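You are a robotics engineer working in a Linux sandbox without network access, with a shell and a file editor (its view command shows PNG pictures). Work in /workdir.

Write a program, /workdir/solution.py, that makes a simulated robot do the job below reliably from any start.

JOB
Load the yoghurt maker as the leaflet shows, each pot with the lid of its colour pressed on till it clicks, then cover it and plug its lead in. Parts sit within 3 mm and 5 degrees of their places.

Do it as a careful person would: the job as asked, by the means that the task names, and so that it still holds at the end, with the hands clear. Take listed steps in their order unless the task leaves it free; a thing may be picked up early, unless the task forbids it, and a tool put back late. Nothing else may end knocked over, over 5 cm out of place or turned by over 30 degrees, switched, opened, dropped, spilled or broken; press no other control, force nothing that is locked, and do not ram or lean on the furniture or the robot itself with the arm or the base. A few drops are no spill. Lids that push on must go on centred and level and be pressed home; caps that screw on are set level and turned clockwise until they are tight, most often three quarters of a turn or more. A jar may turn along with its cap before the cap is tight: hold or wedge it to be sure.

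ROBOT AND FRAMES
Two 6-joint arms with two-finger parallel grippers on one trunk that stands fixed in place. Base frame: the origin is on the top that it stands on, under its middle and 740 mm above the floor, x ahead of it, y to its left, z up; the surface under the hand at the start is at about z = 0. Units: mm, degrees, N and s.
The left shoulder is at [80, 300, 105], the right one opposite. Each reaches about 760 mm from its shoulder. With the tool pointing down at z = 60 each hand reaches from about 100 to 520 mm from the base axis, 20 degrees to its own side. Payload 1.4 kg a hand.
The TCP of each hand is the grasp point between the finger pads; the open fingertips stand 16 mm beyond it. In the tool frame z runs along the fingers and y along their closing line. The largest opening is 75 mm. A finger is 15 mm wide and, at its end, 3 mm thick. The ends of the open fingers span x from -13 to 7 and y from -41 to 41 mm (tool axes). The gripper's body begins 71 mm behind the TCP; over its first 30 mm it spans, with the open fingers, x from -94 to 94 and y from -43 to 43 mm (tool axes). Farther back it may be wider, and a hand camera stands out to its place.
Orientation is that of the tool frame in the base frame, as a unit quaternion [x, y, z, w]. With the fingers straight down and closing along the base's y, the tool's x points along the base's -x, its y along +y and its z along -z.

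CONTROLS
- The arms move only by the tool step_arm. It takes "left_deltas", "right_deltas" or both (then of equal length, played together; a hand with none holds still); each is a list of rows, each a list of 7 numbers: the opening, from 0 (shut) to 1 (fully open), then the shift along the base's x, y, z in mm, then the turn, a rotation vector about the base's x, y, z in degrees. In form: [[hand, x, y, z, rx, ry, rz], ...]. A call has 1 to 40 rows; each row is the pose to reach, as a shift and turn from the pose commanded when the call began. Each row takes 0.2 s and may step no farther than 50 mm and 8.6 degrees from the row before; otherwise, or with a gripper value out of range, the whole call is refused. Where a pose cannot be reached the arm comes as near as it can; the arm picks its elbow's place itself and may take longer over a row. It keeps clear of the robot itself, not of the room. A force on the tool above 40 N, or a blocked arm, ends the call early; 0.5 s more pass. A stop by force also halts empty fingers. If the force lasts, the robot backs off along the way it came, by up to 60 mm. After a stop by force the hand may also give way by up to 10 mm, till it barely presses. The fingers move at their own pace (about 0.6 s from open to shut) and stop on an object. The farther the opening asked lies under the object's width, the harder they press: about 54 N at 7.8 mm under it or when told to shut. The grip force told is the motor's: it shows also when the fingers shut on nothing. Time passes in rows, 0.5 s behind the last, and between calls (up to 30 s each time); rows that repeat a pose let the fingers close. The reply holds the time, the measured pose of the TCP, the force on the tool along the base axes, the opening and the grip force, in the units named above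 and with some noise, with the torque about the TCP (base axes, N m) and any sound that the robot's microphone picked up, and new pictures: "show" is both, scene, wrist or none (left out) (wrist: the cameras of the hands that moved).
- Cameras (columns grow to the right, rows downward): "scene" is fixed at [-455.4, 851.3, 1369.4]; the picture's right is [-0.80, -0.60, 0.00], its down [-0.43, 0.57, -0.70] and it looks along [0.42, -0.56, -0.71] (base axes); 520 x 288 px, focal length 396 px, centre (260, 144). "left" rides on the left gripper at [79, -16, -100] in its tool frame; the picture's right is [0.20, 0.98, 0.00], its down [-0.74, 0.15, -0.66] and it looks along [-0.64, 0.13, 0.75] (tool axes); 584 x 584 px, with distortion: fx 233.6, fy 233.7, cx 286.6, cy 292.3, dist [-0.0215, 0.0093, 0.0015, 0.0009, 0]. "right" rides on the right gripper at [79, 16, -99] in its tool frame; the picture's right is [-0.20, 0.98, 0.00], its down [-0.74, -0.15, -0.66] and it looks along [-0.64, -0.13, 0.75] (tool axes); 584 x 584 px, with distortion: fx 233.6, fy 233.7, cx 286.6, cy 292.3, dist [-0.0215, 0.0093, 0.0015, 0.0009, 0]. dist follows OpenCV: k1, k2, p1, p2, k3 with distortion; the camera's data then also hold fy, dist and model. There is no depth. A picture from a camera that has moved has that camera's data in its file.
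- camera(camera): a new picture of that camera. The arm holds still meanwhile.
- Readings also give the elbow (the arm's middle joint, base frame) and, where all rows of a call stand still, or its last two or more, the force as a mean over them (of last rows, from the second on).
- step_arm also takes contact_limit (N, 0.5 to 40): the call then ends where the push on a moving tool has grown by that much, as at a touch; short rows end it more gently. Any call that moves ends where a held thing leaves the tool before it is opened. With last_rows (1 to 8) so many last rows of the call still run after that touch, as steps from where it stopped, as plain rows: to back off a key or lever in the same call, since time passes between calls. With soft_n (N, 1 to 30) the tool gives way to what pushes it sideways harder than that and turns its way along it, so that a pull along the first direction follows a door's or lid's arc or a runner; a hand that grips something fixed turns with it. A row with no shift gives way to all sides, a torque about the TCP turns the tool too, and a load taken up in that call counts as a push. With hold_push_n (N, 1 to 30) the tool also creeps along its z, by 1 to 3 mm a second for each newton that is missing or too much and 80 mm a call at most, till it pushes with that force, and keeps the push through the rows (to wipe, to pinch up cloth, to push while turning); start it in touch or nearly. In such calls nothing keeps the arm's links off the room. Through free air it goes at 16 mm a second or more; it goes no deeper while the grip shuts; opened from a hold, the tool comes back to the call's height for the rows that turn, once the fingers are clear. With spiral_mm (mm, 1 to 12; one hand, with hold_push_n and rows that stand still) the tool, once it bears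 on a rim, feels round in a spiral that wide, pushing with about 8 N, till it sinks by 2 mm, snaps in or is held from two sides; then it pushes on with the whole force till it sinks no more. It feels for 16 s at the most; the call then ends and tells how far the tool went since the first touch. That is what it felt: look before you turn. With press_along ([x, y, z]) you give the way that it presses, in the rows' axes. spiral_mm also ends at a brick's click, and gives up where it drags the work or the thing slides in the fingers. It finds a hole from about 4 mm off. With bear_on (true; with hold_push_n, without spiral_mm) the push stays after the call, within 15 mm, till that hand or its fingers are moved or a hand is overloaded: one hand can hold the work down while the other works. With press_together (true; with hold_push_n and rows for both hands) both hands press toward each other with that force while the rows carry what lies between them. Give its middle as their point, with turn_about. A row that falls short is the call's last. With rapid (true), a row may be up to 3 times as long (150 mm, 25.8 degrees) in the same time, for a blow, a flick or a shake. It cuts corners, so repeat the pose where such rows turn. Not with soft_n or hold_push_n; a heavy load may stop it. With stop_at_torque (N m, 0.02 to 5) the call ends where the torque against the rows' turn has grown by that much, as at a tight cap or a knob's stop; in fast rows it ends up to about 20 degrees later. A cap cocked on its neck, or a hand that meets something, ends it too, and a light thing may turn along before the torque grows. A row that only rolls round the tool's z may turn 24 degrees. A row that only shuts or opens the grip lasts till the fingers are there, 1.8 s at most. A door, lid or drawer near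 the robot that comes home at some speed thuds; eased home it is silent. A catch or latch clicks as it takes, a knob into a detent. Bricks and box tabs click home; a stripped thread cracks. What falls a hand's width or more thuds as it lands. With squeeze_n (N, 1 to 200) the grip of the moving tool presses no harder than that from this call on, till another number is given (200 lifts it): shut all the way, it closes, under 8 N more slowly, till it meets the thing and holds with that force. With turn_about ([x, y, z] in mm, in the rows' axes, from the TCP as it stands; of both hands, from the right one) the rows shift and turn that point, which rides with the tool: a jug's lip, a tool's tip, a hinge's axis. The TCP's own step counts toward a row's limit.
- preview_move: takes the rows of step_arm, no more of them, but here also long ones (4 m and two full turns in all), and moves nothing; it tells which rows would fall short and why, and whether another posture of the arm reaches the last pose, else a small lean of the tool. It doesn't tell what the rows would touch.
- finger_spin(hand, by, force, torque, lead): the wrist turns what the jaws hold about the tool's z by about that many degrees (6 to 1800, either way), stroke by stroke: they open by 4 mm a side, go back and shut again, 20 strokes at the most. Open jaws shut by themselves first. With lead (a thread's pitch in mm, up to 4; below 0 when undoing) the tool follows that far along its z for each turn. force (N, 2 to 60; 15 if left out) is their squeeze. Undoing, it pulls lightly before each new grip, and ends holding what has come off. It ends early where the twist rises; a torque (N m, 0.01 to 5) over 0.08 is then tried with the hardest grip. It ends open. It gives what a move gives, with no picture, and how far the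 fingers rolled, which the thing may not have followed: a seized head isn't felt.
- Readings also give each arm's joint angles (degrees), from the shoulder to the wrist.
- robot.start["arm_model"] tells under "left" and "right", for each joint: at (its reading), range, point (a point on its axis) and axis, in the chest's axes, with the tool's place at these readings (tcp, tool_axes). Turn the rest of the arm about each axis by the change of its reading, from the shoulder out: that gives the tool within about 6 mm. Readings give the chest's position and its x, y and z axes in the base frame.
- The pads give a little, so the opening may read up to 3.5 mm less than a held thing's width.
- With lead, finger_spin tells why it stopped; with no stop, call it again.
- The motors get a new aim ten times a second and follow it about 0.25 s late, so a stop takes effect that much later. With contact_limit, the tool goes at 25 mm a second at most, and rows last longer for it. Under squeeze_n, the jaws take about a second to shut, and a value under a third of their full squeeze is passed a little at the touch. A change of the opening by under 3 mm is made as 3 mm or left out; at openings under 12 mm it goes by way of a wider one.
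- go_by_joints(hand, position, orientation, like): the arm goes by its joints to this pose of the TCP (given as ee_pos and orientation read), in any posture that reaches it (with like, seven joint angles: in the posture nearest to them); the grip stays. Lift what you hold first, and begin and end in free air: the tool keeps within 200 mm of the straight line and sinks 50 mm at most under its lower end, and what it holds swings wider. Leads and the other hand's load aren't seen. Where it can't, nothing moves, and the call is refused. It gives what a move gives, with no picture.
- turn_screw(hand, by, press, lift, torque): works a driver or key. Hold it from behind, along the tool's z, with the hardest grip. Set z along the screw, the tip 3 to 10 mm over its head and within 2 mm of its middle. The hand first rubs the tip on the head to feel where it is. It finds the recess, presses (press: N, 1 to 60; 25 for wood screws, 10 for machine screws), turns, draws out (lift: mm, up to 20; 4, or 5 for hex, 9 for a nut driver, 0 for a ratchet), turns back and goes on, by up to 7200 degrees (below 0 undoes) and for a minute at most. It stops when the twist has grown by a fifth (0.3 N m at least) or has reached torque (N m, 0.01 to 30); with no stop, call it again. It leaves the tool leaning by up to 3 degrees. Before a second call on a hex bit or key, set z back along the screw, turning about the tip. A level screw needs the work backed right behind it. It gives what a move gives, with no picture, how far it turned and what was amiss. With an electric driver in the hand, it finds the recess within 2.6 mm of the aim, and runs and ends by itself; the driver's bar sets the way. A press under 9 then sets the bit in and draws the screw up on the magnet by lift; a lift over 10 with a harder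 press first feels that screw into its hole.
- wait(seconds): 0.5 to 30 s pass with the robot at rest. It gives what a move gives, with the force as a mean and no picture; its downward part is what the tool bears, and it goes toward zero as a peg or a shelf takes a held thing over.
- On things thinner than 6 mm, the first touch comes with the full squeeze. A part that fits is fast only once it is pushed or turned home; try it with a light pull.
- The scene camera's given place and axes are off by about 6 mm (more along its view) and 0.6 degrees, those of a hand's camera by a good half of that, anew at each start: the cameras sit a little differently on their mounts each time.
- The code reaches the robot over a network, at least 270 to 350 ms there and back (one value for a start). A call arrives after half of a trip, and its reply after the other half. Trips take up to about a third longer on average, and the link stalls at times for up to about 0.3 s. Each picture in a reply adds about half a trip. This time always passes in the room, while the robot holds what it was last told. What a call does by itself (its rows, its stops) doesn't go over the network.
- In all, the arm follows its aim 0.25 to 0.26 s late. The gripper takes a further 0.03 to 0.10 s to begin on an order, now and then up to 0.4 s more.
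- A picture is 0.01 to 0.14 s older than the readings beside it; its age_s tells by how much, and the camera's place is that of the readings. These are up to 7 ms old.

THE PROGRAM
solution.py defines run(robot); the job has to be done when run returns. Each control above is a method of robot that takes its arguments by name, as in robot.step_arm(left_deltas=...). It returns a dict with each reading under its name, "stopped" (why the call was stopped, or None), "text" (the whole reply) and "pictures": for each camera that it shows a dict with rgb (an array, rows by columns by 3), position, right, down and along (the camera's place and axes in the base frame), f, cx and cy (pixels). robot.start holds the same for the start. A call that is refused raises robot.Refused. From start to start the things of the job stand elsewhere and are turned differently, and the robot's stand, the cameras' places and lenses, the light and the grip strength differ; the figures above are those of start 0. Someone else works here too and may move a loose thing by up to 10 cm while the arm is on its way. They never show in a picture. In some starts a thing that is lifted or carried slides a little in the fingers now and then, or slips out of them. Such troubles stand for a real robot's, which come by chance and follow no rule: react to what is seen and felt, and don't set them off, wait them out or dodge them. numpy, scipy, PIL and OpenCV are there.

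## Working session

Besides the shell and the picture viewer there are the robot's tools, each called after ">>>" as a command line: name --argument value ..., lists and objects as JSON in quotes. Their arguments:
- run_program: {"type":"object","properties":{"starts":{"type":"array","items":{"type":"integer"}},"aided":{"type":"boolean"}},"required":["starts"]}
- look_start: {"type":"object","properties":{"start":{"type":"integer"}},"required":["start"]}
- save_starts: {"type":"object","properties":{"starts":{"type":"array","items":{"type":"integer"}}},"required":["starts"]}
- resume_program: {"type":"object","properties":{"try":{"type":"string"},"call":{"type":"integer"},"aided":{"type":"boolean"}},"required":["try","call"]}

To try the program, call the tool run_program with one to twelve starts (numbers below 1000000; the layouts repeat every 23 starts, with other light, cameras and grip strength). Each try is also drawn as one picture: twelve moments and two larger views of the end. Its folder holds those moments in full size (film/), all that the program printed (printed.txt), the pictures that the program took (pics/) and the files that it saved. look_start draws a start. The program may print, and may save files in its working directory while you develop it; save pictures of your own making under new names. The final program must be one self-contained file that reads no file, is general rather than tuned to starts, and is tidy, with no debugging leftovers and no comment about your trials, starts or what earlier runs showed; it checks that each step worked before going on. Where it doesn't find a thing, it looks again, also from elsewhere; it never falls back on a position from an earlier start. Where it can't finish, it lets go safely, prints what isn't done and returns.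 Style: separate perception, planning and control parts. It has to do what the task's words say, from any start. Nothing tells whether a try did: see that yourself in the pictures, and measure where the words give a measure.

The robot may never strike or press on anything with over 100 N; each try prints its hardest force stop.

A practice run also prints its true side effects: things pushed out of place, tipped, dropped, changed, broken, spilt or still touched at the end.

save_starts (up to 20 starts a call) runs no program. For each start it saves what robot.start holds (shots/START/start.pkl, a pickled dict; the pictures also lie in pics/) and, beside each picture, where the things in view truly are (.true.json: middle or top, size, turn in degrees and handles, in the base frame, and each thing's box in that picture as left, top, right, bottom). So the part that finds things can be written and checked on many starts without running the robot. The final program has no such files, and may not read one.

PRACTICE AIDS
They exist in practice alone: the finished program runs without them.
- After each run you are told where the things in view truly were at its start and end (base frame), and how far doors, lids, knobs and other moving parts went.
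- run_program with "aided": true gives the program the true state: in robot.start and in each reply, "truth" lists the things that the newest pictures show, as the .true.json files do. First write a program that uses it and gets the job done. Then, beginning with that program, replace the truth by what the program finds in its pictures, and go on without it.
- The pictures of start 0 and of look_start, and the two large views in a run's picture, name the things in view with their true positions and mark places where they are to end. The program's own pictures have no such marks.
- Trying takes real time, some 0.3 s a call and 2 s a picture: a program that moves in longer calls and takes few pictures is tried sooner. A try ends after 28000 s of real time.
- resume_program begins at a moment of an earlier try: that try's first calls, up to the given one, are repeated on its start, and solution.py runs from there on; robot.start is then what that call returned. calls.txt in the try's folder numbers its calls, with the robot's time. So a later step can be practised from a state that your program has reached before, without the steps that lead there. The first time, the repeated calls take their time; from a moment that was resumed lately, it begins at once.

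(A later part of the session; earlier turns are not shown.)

```bash
cd /workdir && cat src/75*
```

```text
# =============================================================================
# Control: handling things
# =============================================================================

class Handler:
    """Takes things and sets them down, checking each move by eye and by feel."""

    def __init__(self, arms, scene, planner):
        self.arms, self.scene, self.planner = arms, scene, planner
        self.way_back = None    # the shaft from which the held thing came
        self.maker_slid = 0.0   # how far the plug has pushed the maker

    def go(self, arm, end, then=()):
        opening = arm.opening if arm.load else arm.asked_opening
        arm.follow(self.planner.route(arm, end, opening, arm.load) + list(then))

    def park(self, arm):
        if apart(arm.tool[:3, 3], rest_pose(arm)[:3, 3]) > 30:
            self.go(arm, rest_pose(arm))

    def travel(self, arm, end, opening=None, then=()):
        """Go to a pose at the height of travel, with the other arm out of the way, and look."""
        for other in self.arms:
            if other is not arm:
                self.park(other)
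        if opening is not None:
            arm.asked_opening = opening
        self.go(arm, end, then)
        return arm.view()

    def descend(self, arm, shaft, height, opening=None):
        return self.travel(arm, shaft.top, opening, shaft.between(shaft.height, min(height, shaft.height)))

    def look_at(self, place, arm=None):
        view = self.travel(*self.planner.lookout(place, arm), FULL_OPENING)
        self.scene.take_in(view)
        self.scene.review(view, place)

    def inspect(self, move):
        """Hover over a thing and measure it and its neighbours. False if it is not there."""
        arm, opening = move.arm, move.pick.opening or FULL_OPENING
        over = shaft_over(arm, move.pick.top, hand_balls(arm, opening), self.planner.ceiling, 0, LEEWAY) or move.pick
        view = self.travel(arm, over.top, opening)
        self.scene.take_in(view)
        if move.thing in self.scene.loose and self.scene.confirm(view, move.thing, 8):
            return True
        self.scene.forget(move.thing)
        return False

    def is_allowed(self, move):
        try:
            path = self.planner.route(move.arm, move.pick.top, move.pick.opening)[::-3][:30][::-1]
        except Trouble:
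            return False
        return move.arm.may_follow(path + [raised(move.pick.pose, -3)], move.pick.opening)

    def vetted(self, arm, plan):
        """The best move that plan() gives, leaving out any that the robot would not let this hovering arm make."""
        for _ in range(8):
            move = plan()
            if move is None or move.arm is not arm:
                break
            if self.is_allowed(move):
                return move
            self.planner.shun(move)
        return None

    def close_in(self, move):
        """Come down near a thing and measure it again. Returns the shaft to it."""
        arm, thing, shaft = move.arm, move.thing, move.pick
        hold, top = inverse(thing.pose) @ shaft.pose, max(0.0, thing.place[2]) + HEIGHT[thing.kind]
        near = max(top + 45 - shaft.pose[2, 3], top + 10 - (shaft.pose @ arm.calibration.mount)[2, 3])
        hidden = (move.action, thing.kind) == ("drag", "cover")     # shut fingers may hide its knob
        if not self.scene.confirm(self.descend(arm, shaft, near, shaft.opening), thing, 5) and not hidden:
            raise Trouble(f"the {thing.name} is no longer where it was")
        shaft = replace(shaft, pose=thing.pose @ hold)
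        arm.settle(shaft.at(top + 22 - shaft.pose[2, 3]), within=1.0)
        return shaft

    def grip(self, arm, shaft, kind):
        """Sink to the foot of a shaft and shut the fingers on what is there."""
        if arm.sink(shaft) > 6:
            raise Trouble(f"the fingers met something on their way to the {kind}")
        arm.set_opening(0)
        if not arm.holds(kind):
            raise Trouble(f"the fingers missed the {kind}")

    def pick_up(self, move, lift=60.0):
        arm, thing = move.arm, move.thing
        shaft = self.close_in(move)
        self.grip(arm, shaft, thing.kind)
        arm.load, self.way_back = replace(thing, pose=pose_in_hand(arm.tool, thing)), shaft
        self.scene.lifted(thing)
        arm.nudge(shaft.at(20))
        arm.follow(shaft.between(30, min(lift, shaft.height)))
        self.check_load(arm)

    def check_load(self, arm):
        """Measure how the held thing sits in the fingers. Returns the picture, and the thing in the base frame."""
        view = arm.view()
        if not arm.holds(arm.load.kind):
            raise Trouble(f"the {arm.load.name} has slipped out of the fingers")
        measure_load(view, arm.load)
        return view, replace(arm.load, pose=view.tool @ arm.load.pose)

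    def let_go(self, arm, shaft):
        """Open the fingers, rise from the thing and look."""
        arm.set_opening(GRIPS[arm.load.kind].release)
        arm.load = None
        arm.nudge(raised(arm.tool, 22))
        arm.follow(shaft.between(35, max(35.0, min(65.0, shaft.height))))
        return arm.view()

    def set_down(self, arm, shaft):
        """Stand the held thing on the table at the foot of a shaft."""
        self.descend(arm, shaft, 30)
        self.check_load(arm)
        arm.settle(shaft.at(15), within=3.0)
        if arm.sink(shaft, beyond=20) > 15:
            raise Trouble(f"something is in the way of the {arm.load.name}")
        thing = replace(arm.load, pose=arm.tool @ arm.load.pose, error=4.0)
        thing.pose = standing(thing.place * [1, 1, 0], bearing(thing.pose[:, 0]))
        self.scene.loose.append(thing)
        self.let_go(arm, shaft)

    def stage(self, move):
        """Take a thing to a free place."""
        arm = move.arm
        self.pick_up(move)
        shaft = self.planner.drop_site("stage", arm, arm.load, move.goal)
        if shaft:
            self.travel(arm, shaft.top)
            self.scene.take_in(*self.check_load(arm))
        if not shaft or not self.scene.has_room(arm.load, move.goal):
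            shaft = self.way_back
        self.set_down(arm, shaft)

    def flip(self, move):
        """Stand an upturned lid on its rim and wheel it over between the fingers, which hold it only lightly for that."""
        arm = move.arm
        self.pick_up(move)
        lid, shaft = arm.load, self.planner.drop_site("flip", arm, arm.load, move.goal)
        if not shaft or not self.scene.has_room(lid, move.goal):
            raise Trouble("there is no room to turn the lid over")
        self.descend(arm, shaft, 25)
        arm.settle(shaft.at(12), within=2.0)
        self.scene.loose.append(replace(lid, pose=standing(move.goal), error=20.0, upturned=False))
        arm.load, lead, onward = None, arm.lead(), shift(*(5 * unit(heading_of(shaft.pose))))
        arm.sink(shaft, beyond=12)
        arm.set_opening(arm.opening - 0.8)
        touch = pose = arm.tool
        for _ in range(8):
            if arm.short_of(touch, UP) < 8:
                pose = onward @ pose
                arm.bear(pose, -UP, FLIP_FORCE, lead)
        arm.bear(pose, -UP, 0, lead)
        arm.set_opening(GRIPS["lid"].release)
        if arm.short_of(touch, UP) < 8:
            self.lay_down(arm, apply(arm.tool @ lid.pose, MIDDLE["lid"] * UP))
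        self.look_at(move.goal, arm)

    def lay_down(self, arm, middle):
        """If a lid stands on its rim between the open fingers, take it from above and lay it over forwards."""
        leaning = arm.tool
        above = hand_pose(middle, heading_of(leaning), FLIP_SWING - lean(leaning @ DOWN)) @ shift(0, 0, -9)
        arm.follow(line(leaning, above))
        arm.settle(above, within=1.5, rise=2.5)
        arm.set_opening(0)
        if arm.holds("lid"):
            arm.follow([raised(above, 20)] + line(raised(above, 20), raised(leaning, 20)))
            arm.sink(Shaft(leaning), beyond=12)
        arm.set_opening(GRIPS["lid"].release)

    def drag(self, move):
        """Draw a thing over the table under the shut fingertips."""
        arm, thing = move.arm, move.thing
        shaft = self.close_in(move)
        lead, way = arm.lead(), (move.goal - thing.place) * [1, 1, 0]
        arm.sink(shaft, beyond=8)
        for pose in [shaft.pose] * 2 + line(shaft.pose, shift(*way) @ shaft.pose, 10):
            arm.bear(pose, -UP, DRAG_FORCE, lead)
        arm.bear(pose, -UP, 0, lead)
        followed = 0.75 if thing.kind == "lid" else 0.3      # the tips slide on it as well
        thing.pose, thing.error = shift(*(followed * way)) @ thing.pose, 12.0
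        arm.follow(line(arm.tool, raised(arm.tool, 50)))
        self.look_at(thing.place, arm)

    def find_maker_again(self, arm, held=None, doubt=5.0):
        """Measure the maker from where the hand is; if it has been moved, look for it."""
        if not self.scene.track_maker(arm.view(), held, doubt):
            raise Trouble("the maker is not where it was")

    def turn_maker(self, angle, home):
        """Turn the empty maker by one stroke, and bring it back towards its home place."""
        move = self.planner.stroke(angle)
        arm, maker = move.arm, move.thing
        self.travel(arm, move.pick.top, GRIPS["maker"].approach)
        self.find_maker_again(arm, doubt=8)
        shaft = self.planner.stroke(angle).pick
        hold = inverse(maker.pose) @ shaft.pose
        self.descend(arm, shaft, 45)
        self.find_maker_again(arm)
        shaft = replace(shaft, pose=maker.pose @ hold)
        arm.settle(shaft.at(25), within=1.0)
        self.grip(arm, shaft, "maker")
        hold, end = inverse(maker.pose) @ arm.tool, standing((*home[:2], maker.place[2]), bearing(maker.pose[:, 0]) + angle)
        for _ in range(2):
            arm.nudge(raised(maker.pose, 4) @ hold)
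        for pose in line(maker.pose, end, 20, 12):
            arm.nudge(raised(pose, 4) @ hold)
        maker.pose = standing((*(arm.tool @ inverse(hold))[:2, 3], end[2, 3]), bearing((arm.tool @ inverse(hold))[:, 0]))
        arm.follow([maker.pose @ hold])
        arm.set_opening(GRIPS["maker"].release)
        arm.follow(self.planner.way_up(arm, hand_balls(arm, arm.opening)))
        self.find_maker_again(arm, doubt=12)

    def bring(self, arm, seat, entry):
        """Carry the held thing to over its seat in the maker. Returns the shaft to the seat."""
        def plan():
            for drop in (0, 4):     # what is held low down falls the last bit
                shaft = self.planner.drop_site("fit", arm, arm.load, apply(self.scene.maker.pose, seat + drop * UP))
                if shaft:
                    return shaft
            raise Trouble(f"there is no room to fit the {arm.load.name} in this grip")

        self.travel(arm, plan().top)
        self.find_maker_again(arm, self.check_load(arm)[1], doubt=8)
        shaft = plan()
        self.descend(arm, shaft, entry + 12)
        return shaft

    def line_up(self, arm, shaft, seat, entry):
        """Steer the held thing by eye to the entry height straight over a seat. Returns the corrected shaft."""
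        heading = bearing((shaft.pose @ arm.load.pose)[:, 0])
        for _ in range(3):
            self.find_maker_again(arm, self.check_load(arm)[1])
            shaft = replace(shaft, pose=standing(apply(self.scene.maker.pose, seat), heading) @ inverse(arm.load.pose))
            miss = difference(shaft.at(entry), arm.tool)
            arm.settle(shaft.at(entry))
            if length(miss[:2]) < 2.5 and miss[2] < 6:
                break
        return shaft

    def insert(self, arm, seat, entry, depth):
        """Lower the held thing to within a depth of its seat, feeling round for the way in if it lands on a rim.

        Returns the shaft to the seat, and the motors' lead in free air.
        """
        shaft = self.bring(arm, seat, entry)
        for x, y in ((0, 0), (0, 0), (2.5, 0), (-2.5, 0), (0, 2.5), (0, -2.5)):
            shaft = self.line_up(arm, shaft, seat + (x, y, 0), entry)
            lead, arm.snapped = arm.lead(), False
            if arm.sink(shaft, beyond=10) < depth:
                return shaft, lead
            arm.bear(shaft.pose, -UP, 0, lead)
            arm.nudge(shaft.at(entry + 4))
        raise Trouble(f"the {arm.load.name} does not go down into its place")

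    def rub_in(self, arm, shaft, lead):
        """Rub the held cover to all sides, so that it drops inside the maker's rim if it has landed on it."""
        inward = bearing(arm.linkage.base - shaft.pose[:3, 3])
        for side in [10 * unit(inward + angle) for angle in range(0, 360, 60)] + [np.zeros(3)]:
            arm.bear(shaft.pose, -UP, 4, lead + arm.linkage.give(arm.joints, side))
        arm.bear(shaft.pose, -UP, 0, lead)

    def take_again(self, arm, shaft, load):
        """Go back down a shaft to a thing that has just been let go, and grip it as before."""
        arm.follow(shaft.between(arm.tool[2, 3] - shaft.pose[2, 3], 35))
        arm.settle(shaft.at(25), within=1.0)
        self.grip(arm, shaft, load.kind)
        arm.load = load

    def press_home(self, arm, shaft, lead):
        """Press the held lid down till it snaps on, and ease off. False if it does not."""
        with suppress(Trouble):     # the snap may come with a stop by force
            for force in np.arange(6, LID_FORCE + 1, 3):
                if not arm.snapped and arm.force[2] < 34:
                    arm.bear(shaft.pose, -UP, force, lead)
        arm.bear(shaft.pose, -UP, 0, lead)
        return arm.snapped

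    def offer_plug(self, arm, aside):
        """Carry the held plug to just before and over the socket. Returns the tool's pose for the seated plug."""
        def before(gap, height):    # with the nose a little up, for it droops under a push
            return self.scene.maker.pose @ shift(gap, aside, height) @ PLUG_SEAT @ turn(1, -2) @ inverse(arm.load.pose)

        if self.maker_slid > 100:
            raise Trouble("the maker slides away from the plug")
        arm.follow(sweep(arm.linkage.base, arm.tool, before(PLUG_NOSE + 22, 26), 15, 4))
        for gap, height in ((10, 14), (4, 10)):
            if not self.scene.track_socket(*self.check_load(arm)):
                raise Trouble("the socket is not to be seen")
            if lean(before(0, 0) @ DOWN) > 8:
                raise Trouble("the plug has swung round in the fingers")
            arm.settle(before(PLUG_NOSE + gap, height), within=1.2)
        arm.sink(Shaft(before(PLUG_NOSE + 3, 3.5)))
        return before(0, 0)

    def enter_socket(self, arm, seated, way, lead):
        """Lean the plug on the socket's face and slide it down into the mouth. Returns the line to push along."""
        goal = raised(seated, 3.5)
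        for force in (1, 3, 6):
            arm.bear(goal, way, force, lead)
        on_face = arm.short_of(seated, way)
        for _ in range(10):
            if arm.force[2] > arm.TOUCH + 1 or arm.tool[2, 3] < seated[2, 3] - 3 or arm.short_of(seated, way) < on_face - 2:
                break
            goal = raised(goal, -1.5)
            arm.bear(goal, way, 6, lead)
        return goal, on_face

    def push_plug(self, arm, seated):
        """Push the plug in till it snaps, rocking it if need be, and ease off. False if it does not snap.

        Under a firm push the plug also bears down on the socket, which holds the maker in its place.
        """
        way, lead, arm.snapped = -self.scene.maker.pose[:3, 0], arm.lead(), False
        goal, on_face = self.enter_socket(arm, seated, way, lead)

        def push(force, rock=(0, 0, 0)):
            """Bear on the plug, giving way to the socket in height and keeping it straight. Returns how far it went."""
            nonlocal goal
            before, down = arm.short_of(seated, way), np.interp(force, (15, 24), (0, 5))
            if not arm.snapped:
                rise = np.clip((arm.force[2] - 4 - down) / 6, -1, 1)
                goal = moved(goal, np.r_[0, 0, rise, 0.5 * difference(arm.tool, seated)[3:]])
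                arm.bear(moved(goal, np.r_[0, 0, 0, self.scene.maker.pose[:3, :3] @ rock]), way, force,
                         lead + arm.linkage.give(arm.joints, -down * UP))
            return before - arm.short_of(seated, way)

        with suppress(Trouble):     # the snap may come with a stop by force
            for force in range(9, 34, 3):
                slides = push(force) > 7 and force > 15
                nose_in = arm.short_of(seated, way) < on_face - 8.5
                if slides or length(arm.force) > 35.5 or force > 21 and not nose_in:
                    break
            for rock in ((0, 3.5, 0), (0, -3.5, 0), (0, 0, 3.5), (0, 0, -3.5)) if nose_in else ():
                if arm.short_of(seated, way) > -60:
                    push(15, rock)
                    push(min(force - 3 * slides, 30), rock)
        arm.bear(goal, way, 0, lead)
        self.note_slide((arm.tool - seated)[:3, 3] * [1, 1, 0] + (0 if arm.snapped else PLUG_NOSE / 2) * way, way)
        if not arm.snapped:
            self.pull_out(arm, goal, -way, lead)
        return arm.snapped

    def note_slide(self, slide, way):
        """Follow the maker if the plug has pushed it along."""
        if slide @ way > 5:
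            self.scene.maker.pose = shift(*slide) @ self.scene.maker.pose
            self.maker_slid += length(slide)

    def pull_out(self, arm, goal, way, lead):
        """Draw a plug that has not snapped in straight back till it is clear of the socket."""
        start = arm.tool
        for force in range(4, 25, 4):
            arm.bear(goal, way, force, lead)
            if arm.short_of(start, way) < -PLUG_NOSE - 5:
                break
        arm.bear(goal, way, 0, lead)

    def recover(self):
        """After trouble: rise clear, with the fingers open unless they still hold their load."""
        for arm in self.arms:
            if arm.load and not arm.holds(arm.load.kind):
                self.scene.hints.append(arm.tool[:3, 3] * [1, 1, 0])
                arm.load = None
            if not arm.load and arm.asked_opening == 0 and arm.opening > 3:
                arm.set_opening(min(FULL_OPENING, arm.opening + 14))
            if not arm.load or arm.load.kind != "plug":
                balls = np.vstack([hand_balls(arm, arm.opening), load_balls(arm.load)])
                arm.follow(self.planner.way_up(arm, balls))

    def put_back(self):
        """Return whatever is held to where it came from."""
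        for arm in self.arms:
            if arm.load:
                self.set_down(arm, self.way_back)
```

```bash
cd /workdir && cat src/65* src/70* src/80*
```

```text
# =============================================================================
# Planning: grips and moves
# =============================================================================

@dataclass
class Grip:
    height: float       # over the thing's foot
    width: float
    approach: float     # the opening on the way to it
    release: float      # the opening that lets it go
    fitting_tilt: float  # the most that the hand may lean when it fits the thing into the maker


GRIPS = {"pot": Grip(39, 53.3, 75, 64, 35), "lid": Grip(12.5, 54.4, 75, 66, 45), "cover": Grip(77, 31, 60, 55, 45),
         "plug": Grip(10, 18.9, 45, 40, 5), "maker": Grip(36, 20.7, 40, 40, 10)}
TILTS = (15, 10, 20, 5, 25, 0, 30, 35, 40, 45, 50, 55, 60, 64, 68, 72)
FLIP_TILT, FLIP_SWING = 45, 50
ON_RIM = shift(-20, 0, 27.3) @ turn(1, 82)      # how a lid is set down to be flipped
TIP = 16.0              # from the TCP to the fingers' ends
WEB = 36.0              # from the maker's middle to the wall between two wells
LID_FORCE, PLUG_FORCE, DRAG_FORCE, FLIP_FORCE = 33.0, 30.0, 7.0, 14.0
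EASY_COST, STAGE_COST, DRAG_COST = 8.0, 2.0, 9.0


def grip_pose(kind, tilt):
    """The tool in the frame of a thing that it grips, heading along x. A level hand holds by its very tips."""
    level = max(0.0, tilt - 55) / 20
    return hand_pose((GRIPS[kind].height + 4 * level) * UP, 0, tilt) @ shift(0, 0, -9 - 4 * level)


@dataclass
class Move:
    """What to do with a thing next: "fit" it into the maker, "stage" it nearer, "drag" it into reach or "flip" it."""
    action: str
    arm: object
    thing: Thing
    pick: Shaft
    goal: np.ndarray
    cost: float


def cheapest(moves):
    return min(filter(None, moves), key=lambda move: move.cost, default=None)


class Planner(Space):
    """Chooses arms, grips and places."""

    def shun(self, move):
        self.shunned.append(move)

    def nearest_arm(self, place):
        return min(self.arms, key=lambda arm: apart(arm.linkage.base, place))

    def site(self, arm, place, grip, opening, **options):
        """The best shaft to a round thing's place, from any side."""
        outward, step = bearing(place - arm.linkage.base), 5 if apart(place, arm.linkage.base) < 160 else 15
        choices = [(abs(aside) / 45, standing(place, outward + aside) @ grip) for aside in range(-90, 91, step)]
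        return self.best_shaft(arm, choices, opening, **options)

    def drop_site(self, action, arm, load, place, without=()):
        """The best shaft down which a held thing, posed in the tool frame, gets to a place."""
        site = partial(self.site, arm, place, opening=GRIPS[load.kind].release, load=load, without=without)
        if action == "flip":
            return site(ON_RIM @ inverse(load.pose), leeway=LEEWAY, swing=FLIP_SWING)
        return site(inverse(load.pose), push=LID_FORCE * ((action, load.kind) == ("fit", "lid")))

    def carry(self, action, arm, thing, goal, original=None):
        """The best way for one arm to take a thing to a goal in one grip, or None."""
        best, sizes = None, GRIPS[thing.kind]
        for opening, tilt in product((sizes.approach, sizes.release), [FLIP_TILT] if action == "flip" else TILTS):
            cost = abs(tilt - 14) / 10 + 2 * (opening < sizes.approach)
            if action == "fit" and tilt > sizes.fitting_tilt or best and cost >= best.cost:
                continue
            grip = grip_pose(thing.kind, tilt)
            pick = self.site(arm, thing.place, grip, opening, without=[original], floor=thing.place[2])
            drop = pick and self.drop_site(action, arm, replace(thing, pose=inverse(grip)), goal, [thing, original])
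            if drop:
                best = cheapest([best, Move(action, arm, thing, pick, goal, cost + pick.cost + drop.cost)])
        return best

    def spots(self, thing, arm, margin=0.0):
        """Free places, the handiest for this arm and for the one at the maker first."""
        fitter = self.nearest_arm(self.scene.maker.place)

        def cost(spot):
            ranges = [apart(spot, one.linkage.base) for one in (arm, fitter)]
            return (sum(max(0, 260 - far) * 3 + max(0, far - 330) for far in ranges)
                    + 3 * max(0.0, 170 - length(spot)) + 0.2 * apart(spot, thing.place))

        spread = []
        for spot in sorted(self.scene.free_spots(thing, margin), key=cost):
            if len(spread) < 12 and all(apart(spot, other) > 40 for other in spread):
                spread.append(spot)
        return spread

    def flipping(self, arm, lid, original=None):
        """A move that turns an upturned lid over on a free place."""
        if not self.site(arm, lid.place, grip_pose("lid", FLIP_TILT), GRIPS["lid"].release, without=[original]):
            return None
        return next(filter(None, (self.carry("flip", arm, lid, spot, original) for spot in self.spots(lid, arm, 40))), None)

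    def main_move(self, thing, goal, original=None):
        """The move that fits a thing from where it is, or that flips it if it needs that first; or None."""
        if thing.upturned:
            return cheapest(self.flipping(arm, thing, original) for arm in self.arms)
        return self.carry("fit", self.nearest_arm(self.scene.maker.place), thing, goal, original)

    def staging(self, arm, thing, goal):
        """A move to a free place from which the thing's main move can be made."""
        if not self.carry("stage", arm, thing, thing.place):
            return None
        for spot in self.spots(thing, arm):
            move = self.carry("stage", arm, thing, spot)
            if move and self.main_move(replace(thing, pose=standing(spot)), goal, thing):
                return replace(move, cost=move.cost + STAGE_COST)
        return None

    def dragging(self, thing):
        """A move that draws a lid or the cover by the shut fingertips: nearer if it is far, or away from an arm's foot.

        The tips hook over a lid's far edge if they get there. If they only press on its top they may slide,
        so then the stroke is too short for them to slide off and flip it.
        """
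        arm = self.nearest_arm(thing.place)
        outward, far = bearing(thing.place - arm.linkage.base), apart(thing.place, arm.linkage.base)
        top, outs = (HEIGHT["lid"], (36, 16, 4)) if thing.kind == "lid" else (COVER_TOP, (-34, -46, -58))

        def tips(out, *angles):
            return hand_pose(thing.place + top * UP + out * unit(outward), *angles) @ shift(0, 0, -TIP)

        if far > 400:       # with the camera out to one side
            choices = [(tilt / 10 + (outs[0] - out) / 4, tips(out, outward, tilt, roll))
                       for out, tilt, roll in product(outs, (45, 52, 58, 63), (90, -90))]
        else:
            choices = [(abs(aside) / 45 + out / 4, tips(out, outward + aside, tilt))
                       for out, tilt, aside in product((0, 6, 16), (0, 5, 10, 20), range(-60, 61, 5))]
        pick = (far > 400 or far < 160) and self.best_shaft(arm, choices, 0, without=[thing])
        if not pick:
            return None
        out = (apply(pick.pose, TIP * UP) - thing.place) @ unit(outward)
        stroke = 24 if far < 160 else -out - 20 if 0 < out < RADIUS["lid"] else -80

        def open_part(aside):
            steps = np.outer(np.linspace(0, stroke, 11), unit(outward + aside))
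            free = [gaps([shift(*step) @ pick.pose], hand_balls(arm, 0), self.scene.solids([thing])).min() > 5
                    and self.scene.has_room(thing, thing.place + step, 2) for step in steps[1:]]
            return steps[np.cumprod(free).sum()]

        way = max(map(open_part, (0, 20, -20)), key=lambda way: round(length(way)))
        return Move("drag", arm, thing, pick, thing.place + way, DRAG_COST + pick.cost) if length(way) > 15 else None

    def next_move(self, things, goal):
        """The best move for getting any of these things to a goal in the maker, or None."""
        fitter = self.nearest_arm(self.scene.maker.place)
        things = sorted(things, key=lambda thing: apart(thing.place, fitter.linkage.base))
        move = cheapest(self.main_move(thing, goal) for thing in things)
        for thing in things:
            if move and move.cost < EASY_COST:
                break
            move = cheapest([move, thing.kind != "pot" and self.dragging(thing)]
                            + [self.staging(arm, thing, goal) for arm in self.arms])
        return move

    def plugging(self, plug, maker, margin, without=()):
        """The best grip for taking the plug to the socket of a maker in this pose and pushing it home, or None.

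        The hand heads towards the lead, so that its camera looks down on the socket.
        The joints have to stay a margin from their limits.
        """
        seat = maker @ PLUG_SEAT
        tail, anchor = apply(seat, (-70, 0, 0)), apply(plug.pose, (-450, 0, 0))
        in_the_way = crosses_cylinder(anchor - maker[:3, 3], tail[None] - maker[:3, 3], RADIUS["maker"] + 10, 99).any()
        strain = (50 * in_the_way + max(0.0, apart(tail, anchor) - 420) / 15 + (apart(seat[:3, 3], plug.place) / 120) ** 4
                  + (wrap(bearing(seat[:, 0]) - bearing(plug.pose[:, 0])) / 90) ** 2)
        moves = []
        for arm, tilt in product(self.arms, (0, 3, GRIPS["plug"].fitting_tilt)):
            grip = turn(2, 180) @ grip_pose("plug", tilt)
            joints = arm.calibration.joints(seat @ grip)
            room = min(arm.linkage.room(joints + arm.linkage.give(joints, PLUG_FORCE * seat[:3, 0])),
                       *(arm.calibration.room(seat @ shift(*offset) @ grip) for offset in ((0, 0, 0), (-30, 0, 25))))
            pick = room > margin and self.best_shaft(arm, [(0.0, plug.pose @ grip)], GRIPS["plug"].approach, without,
                                                     floor=plug.place[2], leeway=LEEWAY)
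            if pick:
                cost = strain + pick.cost + tilt / 10 + 2 * max(0.0, 1 - room / 10)
                moves.append(Move("fit", arm, plug, pick, seat[:3, 3], cost))
        return cheapest(moves)

    def maker_turn(self, plug, reluctance):
        """By how much to turn the maker for the plug to reach its socket; not at all if that is nearly as good."""
        options = [(move.cost + abs(angle) / 90 + reluctance * bool(angle), angle)
                   for angle in range(-180, 181, 5) if abs(angle) != 5
                   for move in [self.plugging(plug, self.scene.maker.pose @ turn(2, angle), 4, self.scene.loose)] if move]
        if not options:
            raise Trouble("there is no way to get the plug into the socket")
        return min(options)[1]

    def stroke(self, angle):
        """A grip on a wall between two wells by which the empty maker can be turned that far."""
        maker = self.scene.maker
        arm, choices = self.nearest_arm(maker.place), []
        for wall, side, tilt in product(range(0, 360, 60), (90, -90), (0, 5, 10)):
            grip = turn(2, wall) @ standing((WEB, 0, 0), side) @ grip_pose("maker", tilt)
            end = maker.pose @ turn(2, angle) @ grip
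            if shaft_over(arm, end, hand_balls(arm, 40), self.ceiling):
                choices.append((tilt / 10 + 2 * max(0.0, 1 - arm.calibration.room(end) / 20), maker.pose @ grip))
        pick = self.best_shaft(arm, choices, GRIPS["maker"].approach, without=[maker])
        if pick is None:
            raise Trouble("there is no way to take hold of the maker")
        return Move("turn", arm, maker, pick, maker.place, pick.cost)

    def lookout(self, place, arm=None):
        """An arm, and a pose from which its camera has a near look at a place."""
        arm = arm or self.nearest_arm(place)
        radius = float(np.clip(apart(place, arm.linkage.base) - 70, 190, 560))
        tilt = np.interp(radius, (300, 560), (15, 48))
        return arm, stance(arm, bearing(place - arm.linkage.base), radius, self.ceiling + 70, tilt)


# =============================================================================
# Control: moving soft arms precisely
# =============================================================================

def read_pose(reply, name):
    pose = shift(*reply[name + "_ee_pos"])
    pose[:3, :3] = Rotation.from_quat(reply[name + "_orientation"]).as_matrix()
    return pose


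def stated_mount(reply, name):
    picture = reply["pictures"][name]
    camera = shift(*picture["position"])
    camera[:3, :3] = Rotation.from_matrix(np.transpose([picture[axis] for axis in ("right", "down", "along")])).as_matrix()
    return inverse(read_pose(reply, name)) @ camera


class Arm:
    """One arm. It is told true poses, and corrects what its soft joints leave over."""
    ROW_SHIFT, ROW_TURN, ROW_ELBOW, CALL_ROWS = 46.0, 8.0, 8.0, 40
    TOUCH, BLOCKED = 5.0, 14.0

    def __init__(self, robot, name):
        self.robot, self.name = robot, name
        self.linkage = Linkage(name)
        self.calibration = Calibration(self.linkage)
        self.calibration.mount = stated_mount(robot.start, name)
        self.note(robot.start)
        self.aim, self.asked_opening = self.read, FULL_OPENING
        self.load = None        # the held thing, posed in the tool frame
        self.snapped = False    # whether a snap was heard since this was last reset
        self.held_off = False   # whether the robot cut the last move short to keep clear of itself

    def note(self, reply):
        self.reply, self.read = reply, read_pose(reply, self.name)
        self.joints = self.linkage.joints(self.read)
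        self.opening = reply[self.name + "_grip_width"]
        self.force = np.array(reply[self.name + "_ft_force"])

    @property
    def tool(self):
        return self.calibration.tool(self.joints)

    def view(self):
        """What the hand camera shows once the arm has stopped swinging."""
        for _ in range(0 if self.name in self.reply.get("pictures", {}) else 4):
            before = self.joints
            self.send([self.aim], look=True)
            if abs(self.joints - before).max() < 0.4:
                break
        return View(self.reply["pictures"][self.name], self.calibration.mount, self.tool, self.opening)

    def as_read(self, pose):
        return self.linkage.forward(self.calibration.joints(pose))

    def deltas(self, start, aims, opening):
        return {self.name + "_deltas": [[opening / FULL_OPENING, *map(float, difference(start, aim))] for aim in aims]}

    def may_follow(self, path, opening):
        """Whether the robot would find the arm clear of itself all along a path of true poses."""
        reply = self.robot.preview_move(**self.deltas(self.aim, map(self.as_read, path), opening))
        return "would meet" not in reply["text"]

    def send(self, aims, look=False):
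        """Play aims as rows; slowly with the cover, which swings easily."""
        poses, pace = [self.aim], 0.4 if self.load and self.load.kind == "cover" else 1.0
        for aim in aims:
            bend = abs(self.linkage.joints(aim)[2] - self.linkage.joints(poses[-1])[2])
            poses += line(poses[-1], aim, pace * self.ROW_SHIFT, pace * self.ROW_TURN, bend / (pace * self.ROW_ELBOW))
        for first in range(1, len(poses), self.CALL_ROWS):
            part = poses[first:first + self.CALL_ROWS]
            self.note(self.robot.step_arm(**self.deltas(poses[first - 1], part, self.asked_opening),
                                          show="wrist" if look else "none"))
            text, stopped = self.reply["text"], self.reply["stopped"]
            self.snapped |= bool(re.search(r"heard.*(snap|click)", text))
            self.held_off = "would meet" in text
            fell_short = re.search(rf"out of reach[^(]*\b{len(part)}\b", text)
            self.aim = self.read if stopped else part[-1]
            if stopped:
                raise Trouble(f"the {self.name} arm was stopped")
            if self.held_off or fell_short:     # the motors' aim has stopped short too; the force tells where
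                self.aim = self.linkage.forward(self.joints + self.linkage.give(self.joints, -self.force))
            if self.held_off:
                return

    def follow(self, path):
        """Move through true poses, leaving the joints' lag as it comes."""
        aims = [self.as_read(pose) for pose in path]
        for _ in range(4):
            self.send(aims + aims[-1:])
            miss = difference(self.read, aims[-1])
            if length(miss[:3]) < 24 and length(miss[3:]) < 6:
                return
            nearest = int(np.argmin([length(difference(self.read, aim)[:3]) for aim in aims]))
            self.aim, aims = self.read, aims[nearest + 2:] or aims[-1:]
        raise Trouble(f"the {self.name} hand does not get to where it should")

    def nudge(self, pose):
        """Move straight to a true pose nearby, keeping up the lead that the aim has now."""
        change = difference(self.read, self.as_read(pose))
        if length(change[3:]) < 0.9:
            change[3:] = 0
        aim = moved(self.aim, change)
        self.send(line(self.aim, aim, 12) + [aim])

    def settle(self, pose, within=0.7, rise=4.0, tries=5):
        """Nudge the tool until the readings put it straight over or under the pose."""
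        for _ in range(tries):
            miss = difference(self.tool, pose)
            if length(miss[:2]) < within and abs(miss[2]) < rise and length(miss[3:]) < 1.3:
                return
            self.nudge(raised(pose, -miss[2]) if abs(miss[2]) < rise else pose)
            if self.force[2] > self.BLOCKED + 6:
                raise Trouble(f"the {self.name} hand met something")

    def sink(self, shaft, beyond=0.0):
        """Feel down a shaft to its foot, or that much beyond. Returns the height at which the tool stopped."""
        for _ in range(40):
            height = self.tool[2, 3] - shaft.pose[2, 3]
            if height < 0.8 - beyond or self.force[2] > (self.TOUCH if height < 6 else self.BLOCKED):
                break
            self.nudge(shaft.at(max(height - np.clip(height / 2, 2.5, 6), -beyond)))
            if self.held_off:
                break
        return self.tool[2, 3] - shaft.pose[2, 3]

    def lead(self):
        """How far the motors' aim is ahead of the joints."""
        return self.linkage.joints(self.aim) - self.joints

    def short_of(self, goal, way):
        return float((goal[:3, 3] - self.tool[:3, 3]) @ way)

    def bear(self, goal, way, force, lead):
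        """Push along a way with a force beyond that of the given lead, keeping in line with the goal."""
        joints = self.calibration.joints(shift(*(-self.short_of(goal, way) * way)) @ goal)
        aim = self.linkage.forward(joints + lead + self.linkage.give(joints, force * way))
        self.send(line(self.aim, aim, 6) + [aim] * 2)

    def set_opening(self, opening):
        self.asked_opening = opening
        self.send([self.aim] * 3)

    def holds(self, kind):
        return self.asked_opening == 0 and abs(self.opening - GRIPS[kind].width) < 4


# =============================================================================
# The job
# =============================================================================

# As the leaflet shows: plain in the middle, then damson, then quince, which starts by the socket.
LEAFLET = [("white", 0), ("purple", 2), ("purple", 4), ("purple", 6), ("yellow", 1), ("yellow", 3), ("yellow", 5)]

# Stances (outward swing, radius, height, tilt) of a first and a second round of pictures.
SURVEYS = [[(40, 200, 250, 20), (-5, 200, 250, 20), (-50, 200, 250, 20), (-60, 170, 170, 3), (0, 190, 170, 3), (60, 190, 170, 3)],
           [(55, 200, 250, 30), (15, 200, 250, 30), (-25, 200, 250, 30), (-65, 190, 200, 10), (60, 190, 170, 3)]]


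class Job:
    TRIES = 5

    def __init__(self, robot):
        self.robot = robot
        self.arms = [Arm(robot, "left"), Arm(robot, "right")]
        self.scene = Scene()
        self.planner = Planner(self.scene, self.arms)
        self.handler = Handler(self.arms, self.scene, self.planner)
        self.shots = {}

    def steps(self):
        """The steps in their order, as (description, method, arguments)."""
        return ([("find the things", self.survey, ()), ("turn the socket towards the plug", self.face_socket, ())]
                + [(f"put a {colour} pot in well {well}", self.load_pot, (colour, well)) for colour, well in LEAFLET]
                + [(f"press a {colour} lid on the pot in well {well}", self.lid_pot, (colour, well)) for colour, well in LEAFLET]
                + [("put the cover on", self.put_cover_on, ()), ("plug the lead in", self.plug_in, ())])

    def survey(self):
        """Look round with both hands, calibrate the arms and map the table."""
        stances = SURVEYS[bool(self.shots)]
        for arm in self.arms:
            taken = []
            for swing, *rest in stances:
                self.handler.go(arm, stance(arm, -swing * arm.linkage.side, *rest))
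                taken.append((arm.view(), arm.joints))
            arm.calibration.mount = measure_mount([view for view, _ in taken])
            for view, joints in taken:
                view.remount(arm.calibration.mount)
                self.shots[view] = arm.calibration, joints
        maker = calibrate_by_survey(self.shots)
        if maker is None:
            raise Trouble("the maker is not to be seen")
        self.scene.maker = Thing("maker", "white", maker, error=3.0)
        for view in self.shots:
            self.scene.take_in(view)
        self.shots.clear()

    def search(self, kind, colour, found):
        """Look where the thing was, behind the maker and all over the table, till found() gives something."""
        known = [thing.place for thing in self.scene.loose if (thing.kind, thing.colour) == (kind, colour)]
        maker = self.scene.maker.place
        behind = maker + 90 * unit(bearing(maker - self.planner.nearest_arm(maker).linkage.base))
        sweeps = [(place, arm) for arm in sorted(self.arms, key=lambda arm: apart(arm.linkage.base, maker))
                  for swing, radius in product((0, 45, -45), (260, 480))
                  for place in [arm.linkage.base + radius * unit(swing)] if radius < 300 or self.scene.is_charted(place)]
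        places = [(place, None) for place in self.scene.hints[-2:][::-1] + known[:3] + [behind]] + sweeps
        self.scene.hints = []
        result = found()
        while not result and places:
            self.handler.look_at(*places.pop(0))
            result = found()
        if not result:
            raise Trouble(f"no {Thing(kind, colour, np.eye(4)).name} is to be found within reach")
        return result

    def fetch(self, kind, colour, seat):
        """Get a thing into the hand that can fit it, by way of other places if need be. Returns that arm."""
        def next_move(things):
            return self.planner.next_move(things, apply(self.scene.maker.pose, seat))

        actions = {"fit": self.handler.pick_up, "stage": self.handler.stage, "drag": self.handler.drag,
                   "flip": self.handler.flip}
        for _ in range(10):
            for arm in self.arms:
                if arm.load:
                    return arm
            move = self.search(kind, colour, lambda: next_move(self.scene.of_kind(kind, colour)))
            try:
                if self.handler.inspect(move):
                    move = self.handler.vetted(move.arm, partial(next_move, [move.thing]))
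                    if move:
                        actions[move.action](move)
            except Trouble:
                self.planner.shun(move)
                raise
        raise Trouble(f"the {kind} could not be fetched")

    def find_plug(self):
        return self.search("plug", "dark", lambda: max(self.scene.of_kind("plug", "dark"), default=None,
                                                       key=lambda plug: plug.support))

    def face_socket(self):
        """While the maker is empty and light, turn it if the plug could not be pushed into its socket otherwise."""
        self.handler.look_at(self.find_plug().place)
        home = self.scene.maker.place.copy()
        for stroke in range(8):
            angle = self.planner.maker_turn(self.find_plug(), reluctance=0.7 if stroke else 2.0)
            if angle == 0:
                return
            self.handler.turn_maker(angle / math.ceil(abs(angle) / 45), home)
        raise Trouble("the maker does not turn")

    def fitted(self, arm, shaft, seat):
        """Let go of the thing in its seat, and see that it stays there."""
        part = replace(arm.load, pose=seat)
        if not self.scene.admit(self.handler.let_go(arm, shaft), part):
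            raise Trouble(f"the {part.name} is not in its place")

    def load_pot(self, colour, well):
        seat = WELLS[well] + WELL_FLOOR * UP
        arm = self.fetch("pot", colour, seat)
        shaft, _ = self.handler.insert(arm, seat, DECK - WELL_FLOOR + 10, depth=8)
        self.fitted(arm, shaft, standing(seat))

    def lid_pot(self, colour, well):
        seat = WELLS[well] + LID_SEAT * UP
        arm = self.fetch("lid", colour, seat)
        shaft, lead = self.handler.insert(arm, seat, WELL_FLOOR + HEIGHT["pot"] - LID_SEAT + 8, depth=7)
        if not self.handler.press_home(arm, shaft, lead):
            raise Trouble("the lid does not click")
        self.fitted(arm, shaft, standing(seat))

    def put_cover_on(self):
        seat = DECK * UP
        arm = self.fetch("cover", "green", seat)
        for _ in range(3):
            shaft, lead = self.handler.insert(arm, seat, LID_SEAT + HEIGHT["lid"] - DECK + 10, depth=10)
            self.handler.rub_in(arm, shaft, lead)
            cover = arm.load
            with suppress(Trouble):
                return self.fitted(arm, shaft, standing(seat))
            self.handler.take_again(arm, shaft, cover)
        raise Trouble("the cover does not go down inside the rim")

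    def plug_in(self):
        arm = next((arm for arm in self.arms if arm.load), None)
        if arm is None:
            plan = partial(self.planner.plugging, self.find_plug(), self.scene.maker.pose, margin=-6)
            move = plan()
            move = move and self.handler.inspect(move) and plan()
            if not move:
                raise Trouble("the plug cannot be taken")
            self.handler.pick_up(move, lift=40)
            arm = move.arm
        for aside in (0, -2.5, 2.5, -5, 5):
            if self.handler.push_plug(arm, self.handler.offer_plug(arm, aside)):
                break
        else:
            raise Trouble("the plug does not click in")
        balls, seated = hand_balls(arm, GRIPS["plug"].release), self.scene.maker.pose @ PLUG_SEAT @ inverse(arm.load.pose)
        shaft = shaft_over(arm, seated, balls, self.planner.ceiling, 0, LEEWAY) or Shaft(seated)
        self.fitted(arm, shaft, PLUG_SEAT)

    def quietly(self, action, *arguments):
        """Carry out an action. Returns the trouble that it ran into, or None."""
        try:
            action(*arguments)
        except (Trouble, self.robot.Refused, ValueError, ArithmeticError) as trouble:
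            return trouble
        return None

    def attempt(self, action, arguments):
        """Try a step, and again after trouble. Returns the last trouble if it never works."""
        for _ in range(self.TRIES):
            trouble = self.quietly(action, *arguments)
            if trouble is None:
                break
            self.quietly(self.handler.recover)
            self.quietly(self.handler.put_back)
        return trouble

    def run(self):
        steps = self.steps()
        for index, (description, action, arguments) in enumerate(steps):
            trouble = self.attempt(action, arguments)
            if trouble:
                print(f"Could not {description}: {trouble}.")
                print("Not done: " + "; ".join(step[0] for step in steps[index:]) + ".")
                self.quietly(self.handler.put_back)
                break
        else:
            print("The maker is loaded, covered and plugged in.")
        for arm in self.arms:
            self.quietly(self.handler.park, arm)


def run(robot):
    Job(robot).run()
```

```bash
cd /workdir && cat exp/fl.py exp/dev.py; cat mk trc
```

```text
_lp=Job.lid_pot; DONE=set()
def lid_pot(self,colour,well):
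    if colour not in DONE:
        DONE.add(colour)
        things=self.scene.of_kind('lid',colour)
        for t in things: t.upturned=True
        m=self.planner.next_move(things,apply(self.scene.maker.pose,WELLS[well]+LID_SEAT*UP))
        if m and m.action=='flip' and self.handler.inspect(m):
            m.thing.upturned=True
            m=self.planner.next_move([m.thing],m.goal); self.handler.flip(m)
        for t in self.scene.loose:
            if t in things: t.upturned=False
        for t in self.scene.of_kind('lid',colour):
            if not t.upturned and t.error<2: T('NOT UPTURNED?',t.place)
        keep=[t for t in self.scene.of_kind('lid',colour) if not t.upturned] if any(t.upturned for t in self.scene.loose) else []
        self.scene.loose=[t for t in self.scene.loose if t not in keep]
        try: return _lp(self,colour,well)
        finally:
            for t in keep:
                if all(apart(t.place,o.place)>30 for o in self.scene.loose): self.scene.loose.append(t)
    return _lp(self,colour,well)
Job.lid_pot=lid_pot
_iu=is_upturned
def is_upturned(view,lid):
    r=_iu(view,lid); T(' hollow',r); return r
_fl=Handler.flip; NF=[0]
def flip(self,m):
    NF[0]+=1
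    if NF[0]>10: raise KeyError('enough')
    return _fl(self,m)
Handler.flip=flip
wrapm(Handler,'lay_down',lambda s,r,a,m:T(' LAYDOWN'))
wrapm(Arm,'set_opening',lambda a,r,o:T(' open',float(o),a.opening,a.reply[a.name+'_grasp_force']))
import pickle,sys,os,copy,traceback,time as _time
np.set_printoptions(precision=1,suppress=True,linewidth=200)
RESUME=None
class Rec:
    def __init__(s,r,n=0): s.r=r; s.start=r.start; s.Refused=r.Refused; s.n=n; s.t=0; s.now=r.start.get('truth') or []; s.log=[]
    def __getattr__(s,n):
        def f(**k):
            o=getattr(s.r,n)(**k); s.n+=1; s.t=o.get('time_s',s.t); s.now=o.get('truth') or s.now
            x=[l for l in o['text'].split('\n') if not l.startswith(('left_','right_','time_s','chest','stops so far','every row')) and 'joints allow a turn' not in l]
            if x and x!=['taken']: T('!',' | '.join(x)[:230])
            s.log.append((s.n,{a:b for a,b in o.items() if a not in('pictures','text')})); return o
        return f
REC=None; TR=[]; VIEWS=[]; JOB=None
def T(*a): TR.append(f'{REC.n} {REC.t:.0f}s '+' '.join(str(round(x,2)) if isinstance(x,float) else str(x) for x in a))
def tru(kind,near):
    nm={'pot':'yoghurt pot','lid':'lid','cover':'cover','plug':'plug','maker':'maker'}[kind]
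    c=[t for t in REC.now if t['name'].endswith(nm)]
    if not c: return None
    t=min(c,key=lambda t:length(np.array(t['centre'])-near)); P=np.array(t['centre'],float)
    if kind=='maker': return apply(standing(P*[1,1,0],t['yaw']+180),[-9.5,-4.2,0]),wrap(t['yaw']+180)
    return P-[0,0,HEIGHT[kind]/2],t['tilt']
def wrapm(cls,name,after):
    old=getattr(cls,name)
    def f(self,*a,**k):
        r=old(self,*a,**k); after(self,r,*a,**k); return r
    setattr(cls,name,f)
FITS=[]
_fe=fit_edges
def fit_edges(*a,**k):
    f=_fe(*a,**k); FITS.append(f); del FITS[:-400]; return f
fs=lambda n=1:' '.join(f'{f.share:.2f}/{f.count}' for f in FITS[-n:])
def dsc(a,p): return f"t{lean(p@DOWN):.0f}/{wrap(bearing(np.cross(p[:3,1],UP))-bearing(p[:3,3]-a.linkage.base)):.0f}"
def onview(a,v):
    if len(REC.log)>1 and a.name+'_ee_pos' in REC.log[-2][1]:
        d=length(np.subtract(REC.log[-1][1][a.name+'_ee_pos'],REC.log[-2][1][a.name+'_ee_pos']))
        if d>.5 and (not VIEWS or VIEWS[-1]['n']!=REC.n): T(' drift',d)
    S=JOB.scene; VIEWS.append(dict(n=REC.n,arm=a.name,pic={k:x for k,x in v.picture.items() if k!='rgb'},mount=v.mount,tool=v.tool,opening=v.opening,load=copy.deepcopy(a.load),maker=copy.deepcopy(S.maker),fitted=copy.deepcopy(S.fitted),loose=copy.deepcopy(S.loose),truth=REC.now,by=sys._getframe(3).f_code.co_name))
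wrapm(Arm,'view',onview)
wrapm(Scene,'confirm',lambda s,r,v,t,d:T(' confirm',t.name,r,t.place,fs(),tru(t.kind,t.place)))
_tm=Scene.track_maker
def tm(s,*a):
    del FITS[:]; r=_tm(s,*a); f=max(FITS,key=lambda f:f.count*f.share); T(' maker',r,s.maker.place,bearing(s.maker.pose[:,0]),f'{f.share:.2f}/{f.count} n{len(FITS)}',tru('maker',s.maker.place)); return r
Scene.track_maker=tm
wrapm(Scene,'track_socket',lambda s,r,*a:T(' socket',r,apply(s.maker.pose,[133,0,0]),fs(2)))
wrapm(Scene,'admit',lambda s,r,v,p:T(' admit',r,fs(),FITS[-1].pose[:3,3]-s.on_maker(p).place,tru(p.kind,s.on_maker(p).place)))
_ml=measure_load
def measure_load(v,l):
    del FITS[:]; _ml(v,l); FITS[1:]=[best_fit(FITS[1:] or FITS)] if FITS else []
def onload(s,r,a):
    G=inverse(a.load.pose); T(' load',apply(G,[0,0,9]),'pitch',lean(G@DOWN),'lean',lean(r[1].pose),r[1].place,fs(2),'w',a.opening,tru(a.load.kind,r[1].place))
wrapm(Handler,'check_load',onload)
wrapm(Arm,'sink',lambda a,r,sh,**k:T(' sink',float(r),'off',difference(sh.pose,a.tool)[:2],'F',a.force))
wrapm(Arm,"bear",lambda a,r,g,w,F,l,j=False:T('  bear',F,difference(g,a.tool),a.force,a.snapped))
wrapm(Planner,'next_move',lambda s,m,t,g:T('plan',len(t),*((m.action,m.arm.name,m.thing.name,m.thing.place,dsc(m.arm,m.pick.pose),m.goal,float(m.cost)) if m else ())))
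wrapm(Planner,'maker_turn',lambda s,r,p,**k:T('turn',r,p.place,bearing(p.pose[:,0])))
wrapm(Planner,'lookout',lambda s,r,p,a=None:T('lookout',p))
wrapm(Job,'survey',lambda s,r:T('survey',s.scene.maker.place,[a.calibration.offsets for a in s.arms],' '.join(f'{t.colour[0]}{t.kind[:2]}{t.support:.1f}@{t.place[0]:.0f},{t.place[1]:.0f}' for t in s.scene.loose)))
def onq(s,r,action,*a):
    if r: T('TROUBLE',action.__name__,r); print(REC.n,action.__name__,a if action.__name__!='park' else '',str(r)[:100])
wrapm(Job,'quietly',onq)
_att=Job.attempt; STATES={}
def att(self,action,args):
    i=[(s[1].__name__,s[2]) for s in _steps(self)].index((action.__name__,args)); T('STEP',i,action.__name__,args,f'cpu{_time.process_time():.0f}')
    STATES[i]=pickle.dumps(dict(n=REC.n,scene={k:([vars(t) for t in v] if k in('loose','fitted') else vars(v) if k=='maker' and v else v) for k,v in vars(self.scene).items()},arms=[(a.calibration.offsets,a.calibration.mount,a.aim,a.asked_opening) for a in self.arms]))
    return _att(self,action,args)
Job.attempt=att; _steps=Job.steps
def run(robot):
    global REC,JOB
    REC=Rec(robot)
    if RESUME:
        st=pickle.loads(pickle.load(open(f'/workdir/runs/{RESUME[0]}/states.pkl','rb'))[RESUME[1]]); REC.n=st['n']
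        REC.start=dict(robot.start,pictures={h:dict(position=[0,0,0],right=[1,0,0],down=[0,1,0],along=[0,0,1]) for h in('left','right')})
    JOB=Job(REC)
    if RESUME:
        for k,v in st['scene'].items(): setattr(JOB.scene,k,[Thing(**t) for t in v] if k in('loose','fitted') else Thing(**v) if k=='maker' else v)
        for a,(o,m,aim,op) in zip(JOB.arms,st['arms']): a.calibration.adopt(o); a.calibration.mount=m; a.aim=aim; a.asked_opening=op; a.reply=dict(a.reply,pictures={})
        JOB.scene.maker.error=3.0
        Job.steps=lambda s:_steps(s)[RESUME[1]:RESUME[2]]
    try: JOB.run()
    except Exception: print(traceback.format_exc()[-900:])
    finally:
        open('trace.txt','w').write('\n'.join(TR)+'\n'); pickle.dump(STATES,open('states.pkl','wb'))
        pickle.dump(([{k:(vars(x) if isinstance(x,Thing) else [vars(t) for t in x] if k in('loose','fitted') else x) for k,x in v.items()} for v in VIEWS],REC.log),open('views.pkl','wb'))
        print('calls',REC.n,'time',REC.t,'cpu',round(_time.process_time()))
#!/bin/bash
# ./mk            -> dev build;  ./mk RUN FIRST LAST -> dev build that resumes at step FIRST
cd /workdir; python3 build.py exp/dev.py $EXTRA
if [ -n "$1" ]; then sed -i "s/^RESUME=None/RESUME=('$1',$2,${3:-99})/" solution.py; grep -m1 "STEP $2 " runs/$1/trace.txt; fi
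#!/bin/bash
# ./trc RUN FROM TO : trace lines between call numbers
awk -v a=${2:-0} -v b=${3:-99999} '$1+0>=a && $1+0<=b' /workdir/runs/$1*/trace.txt | sed -E "s/(\| )?(left|right) joints allow a turn.*z of: \[[^]]*\]? ?\|?//; s/\| (left|right) joints allow.*//; s/out of reach, approached as far as the arm can//; s/array\(//g" | grep -vE '^[0-9]+ [0-9]+s ! *$' | cut -c1-${W:-200}
```

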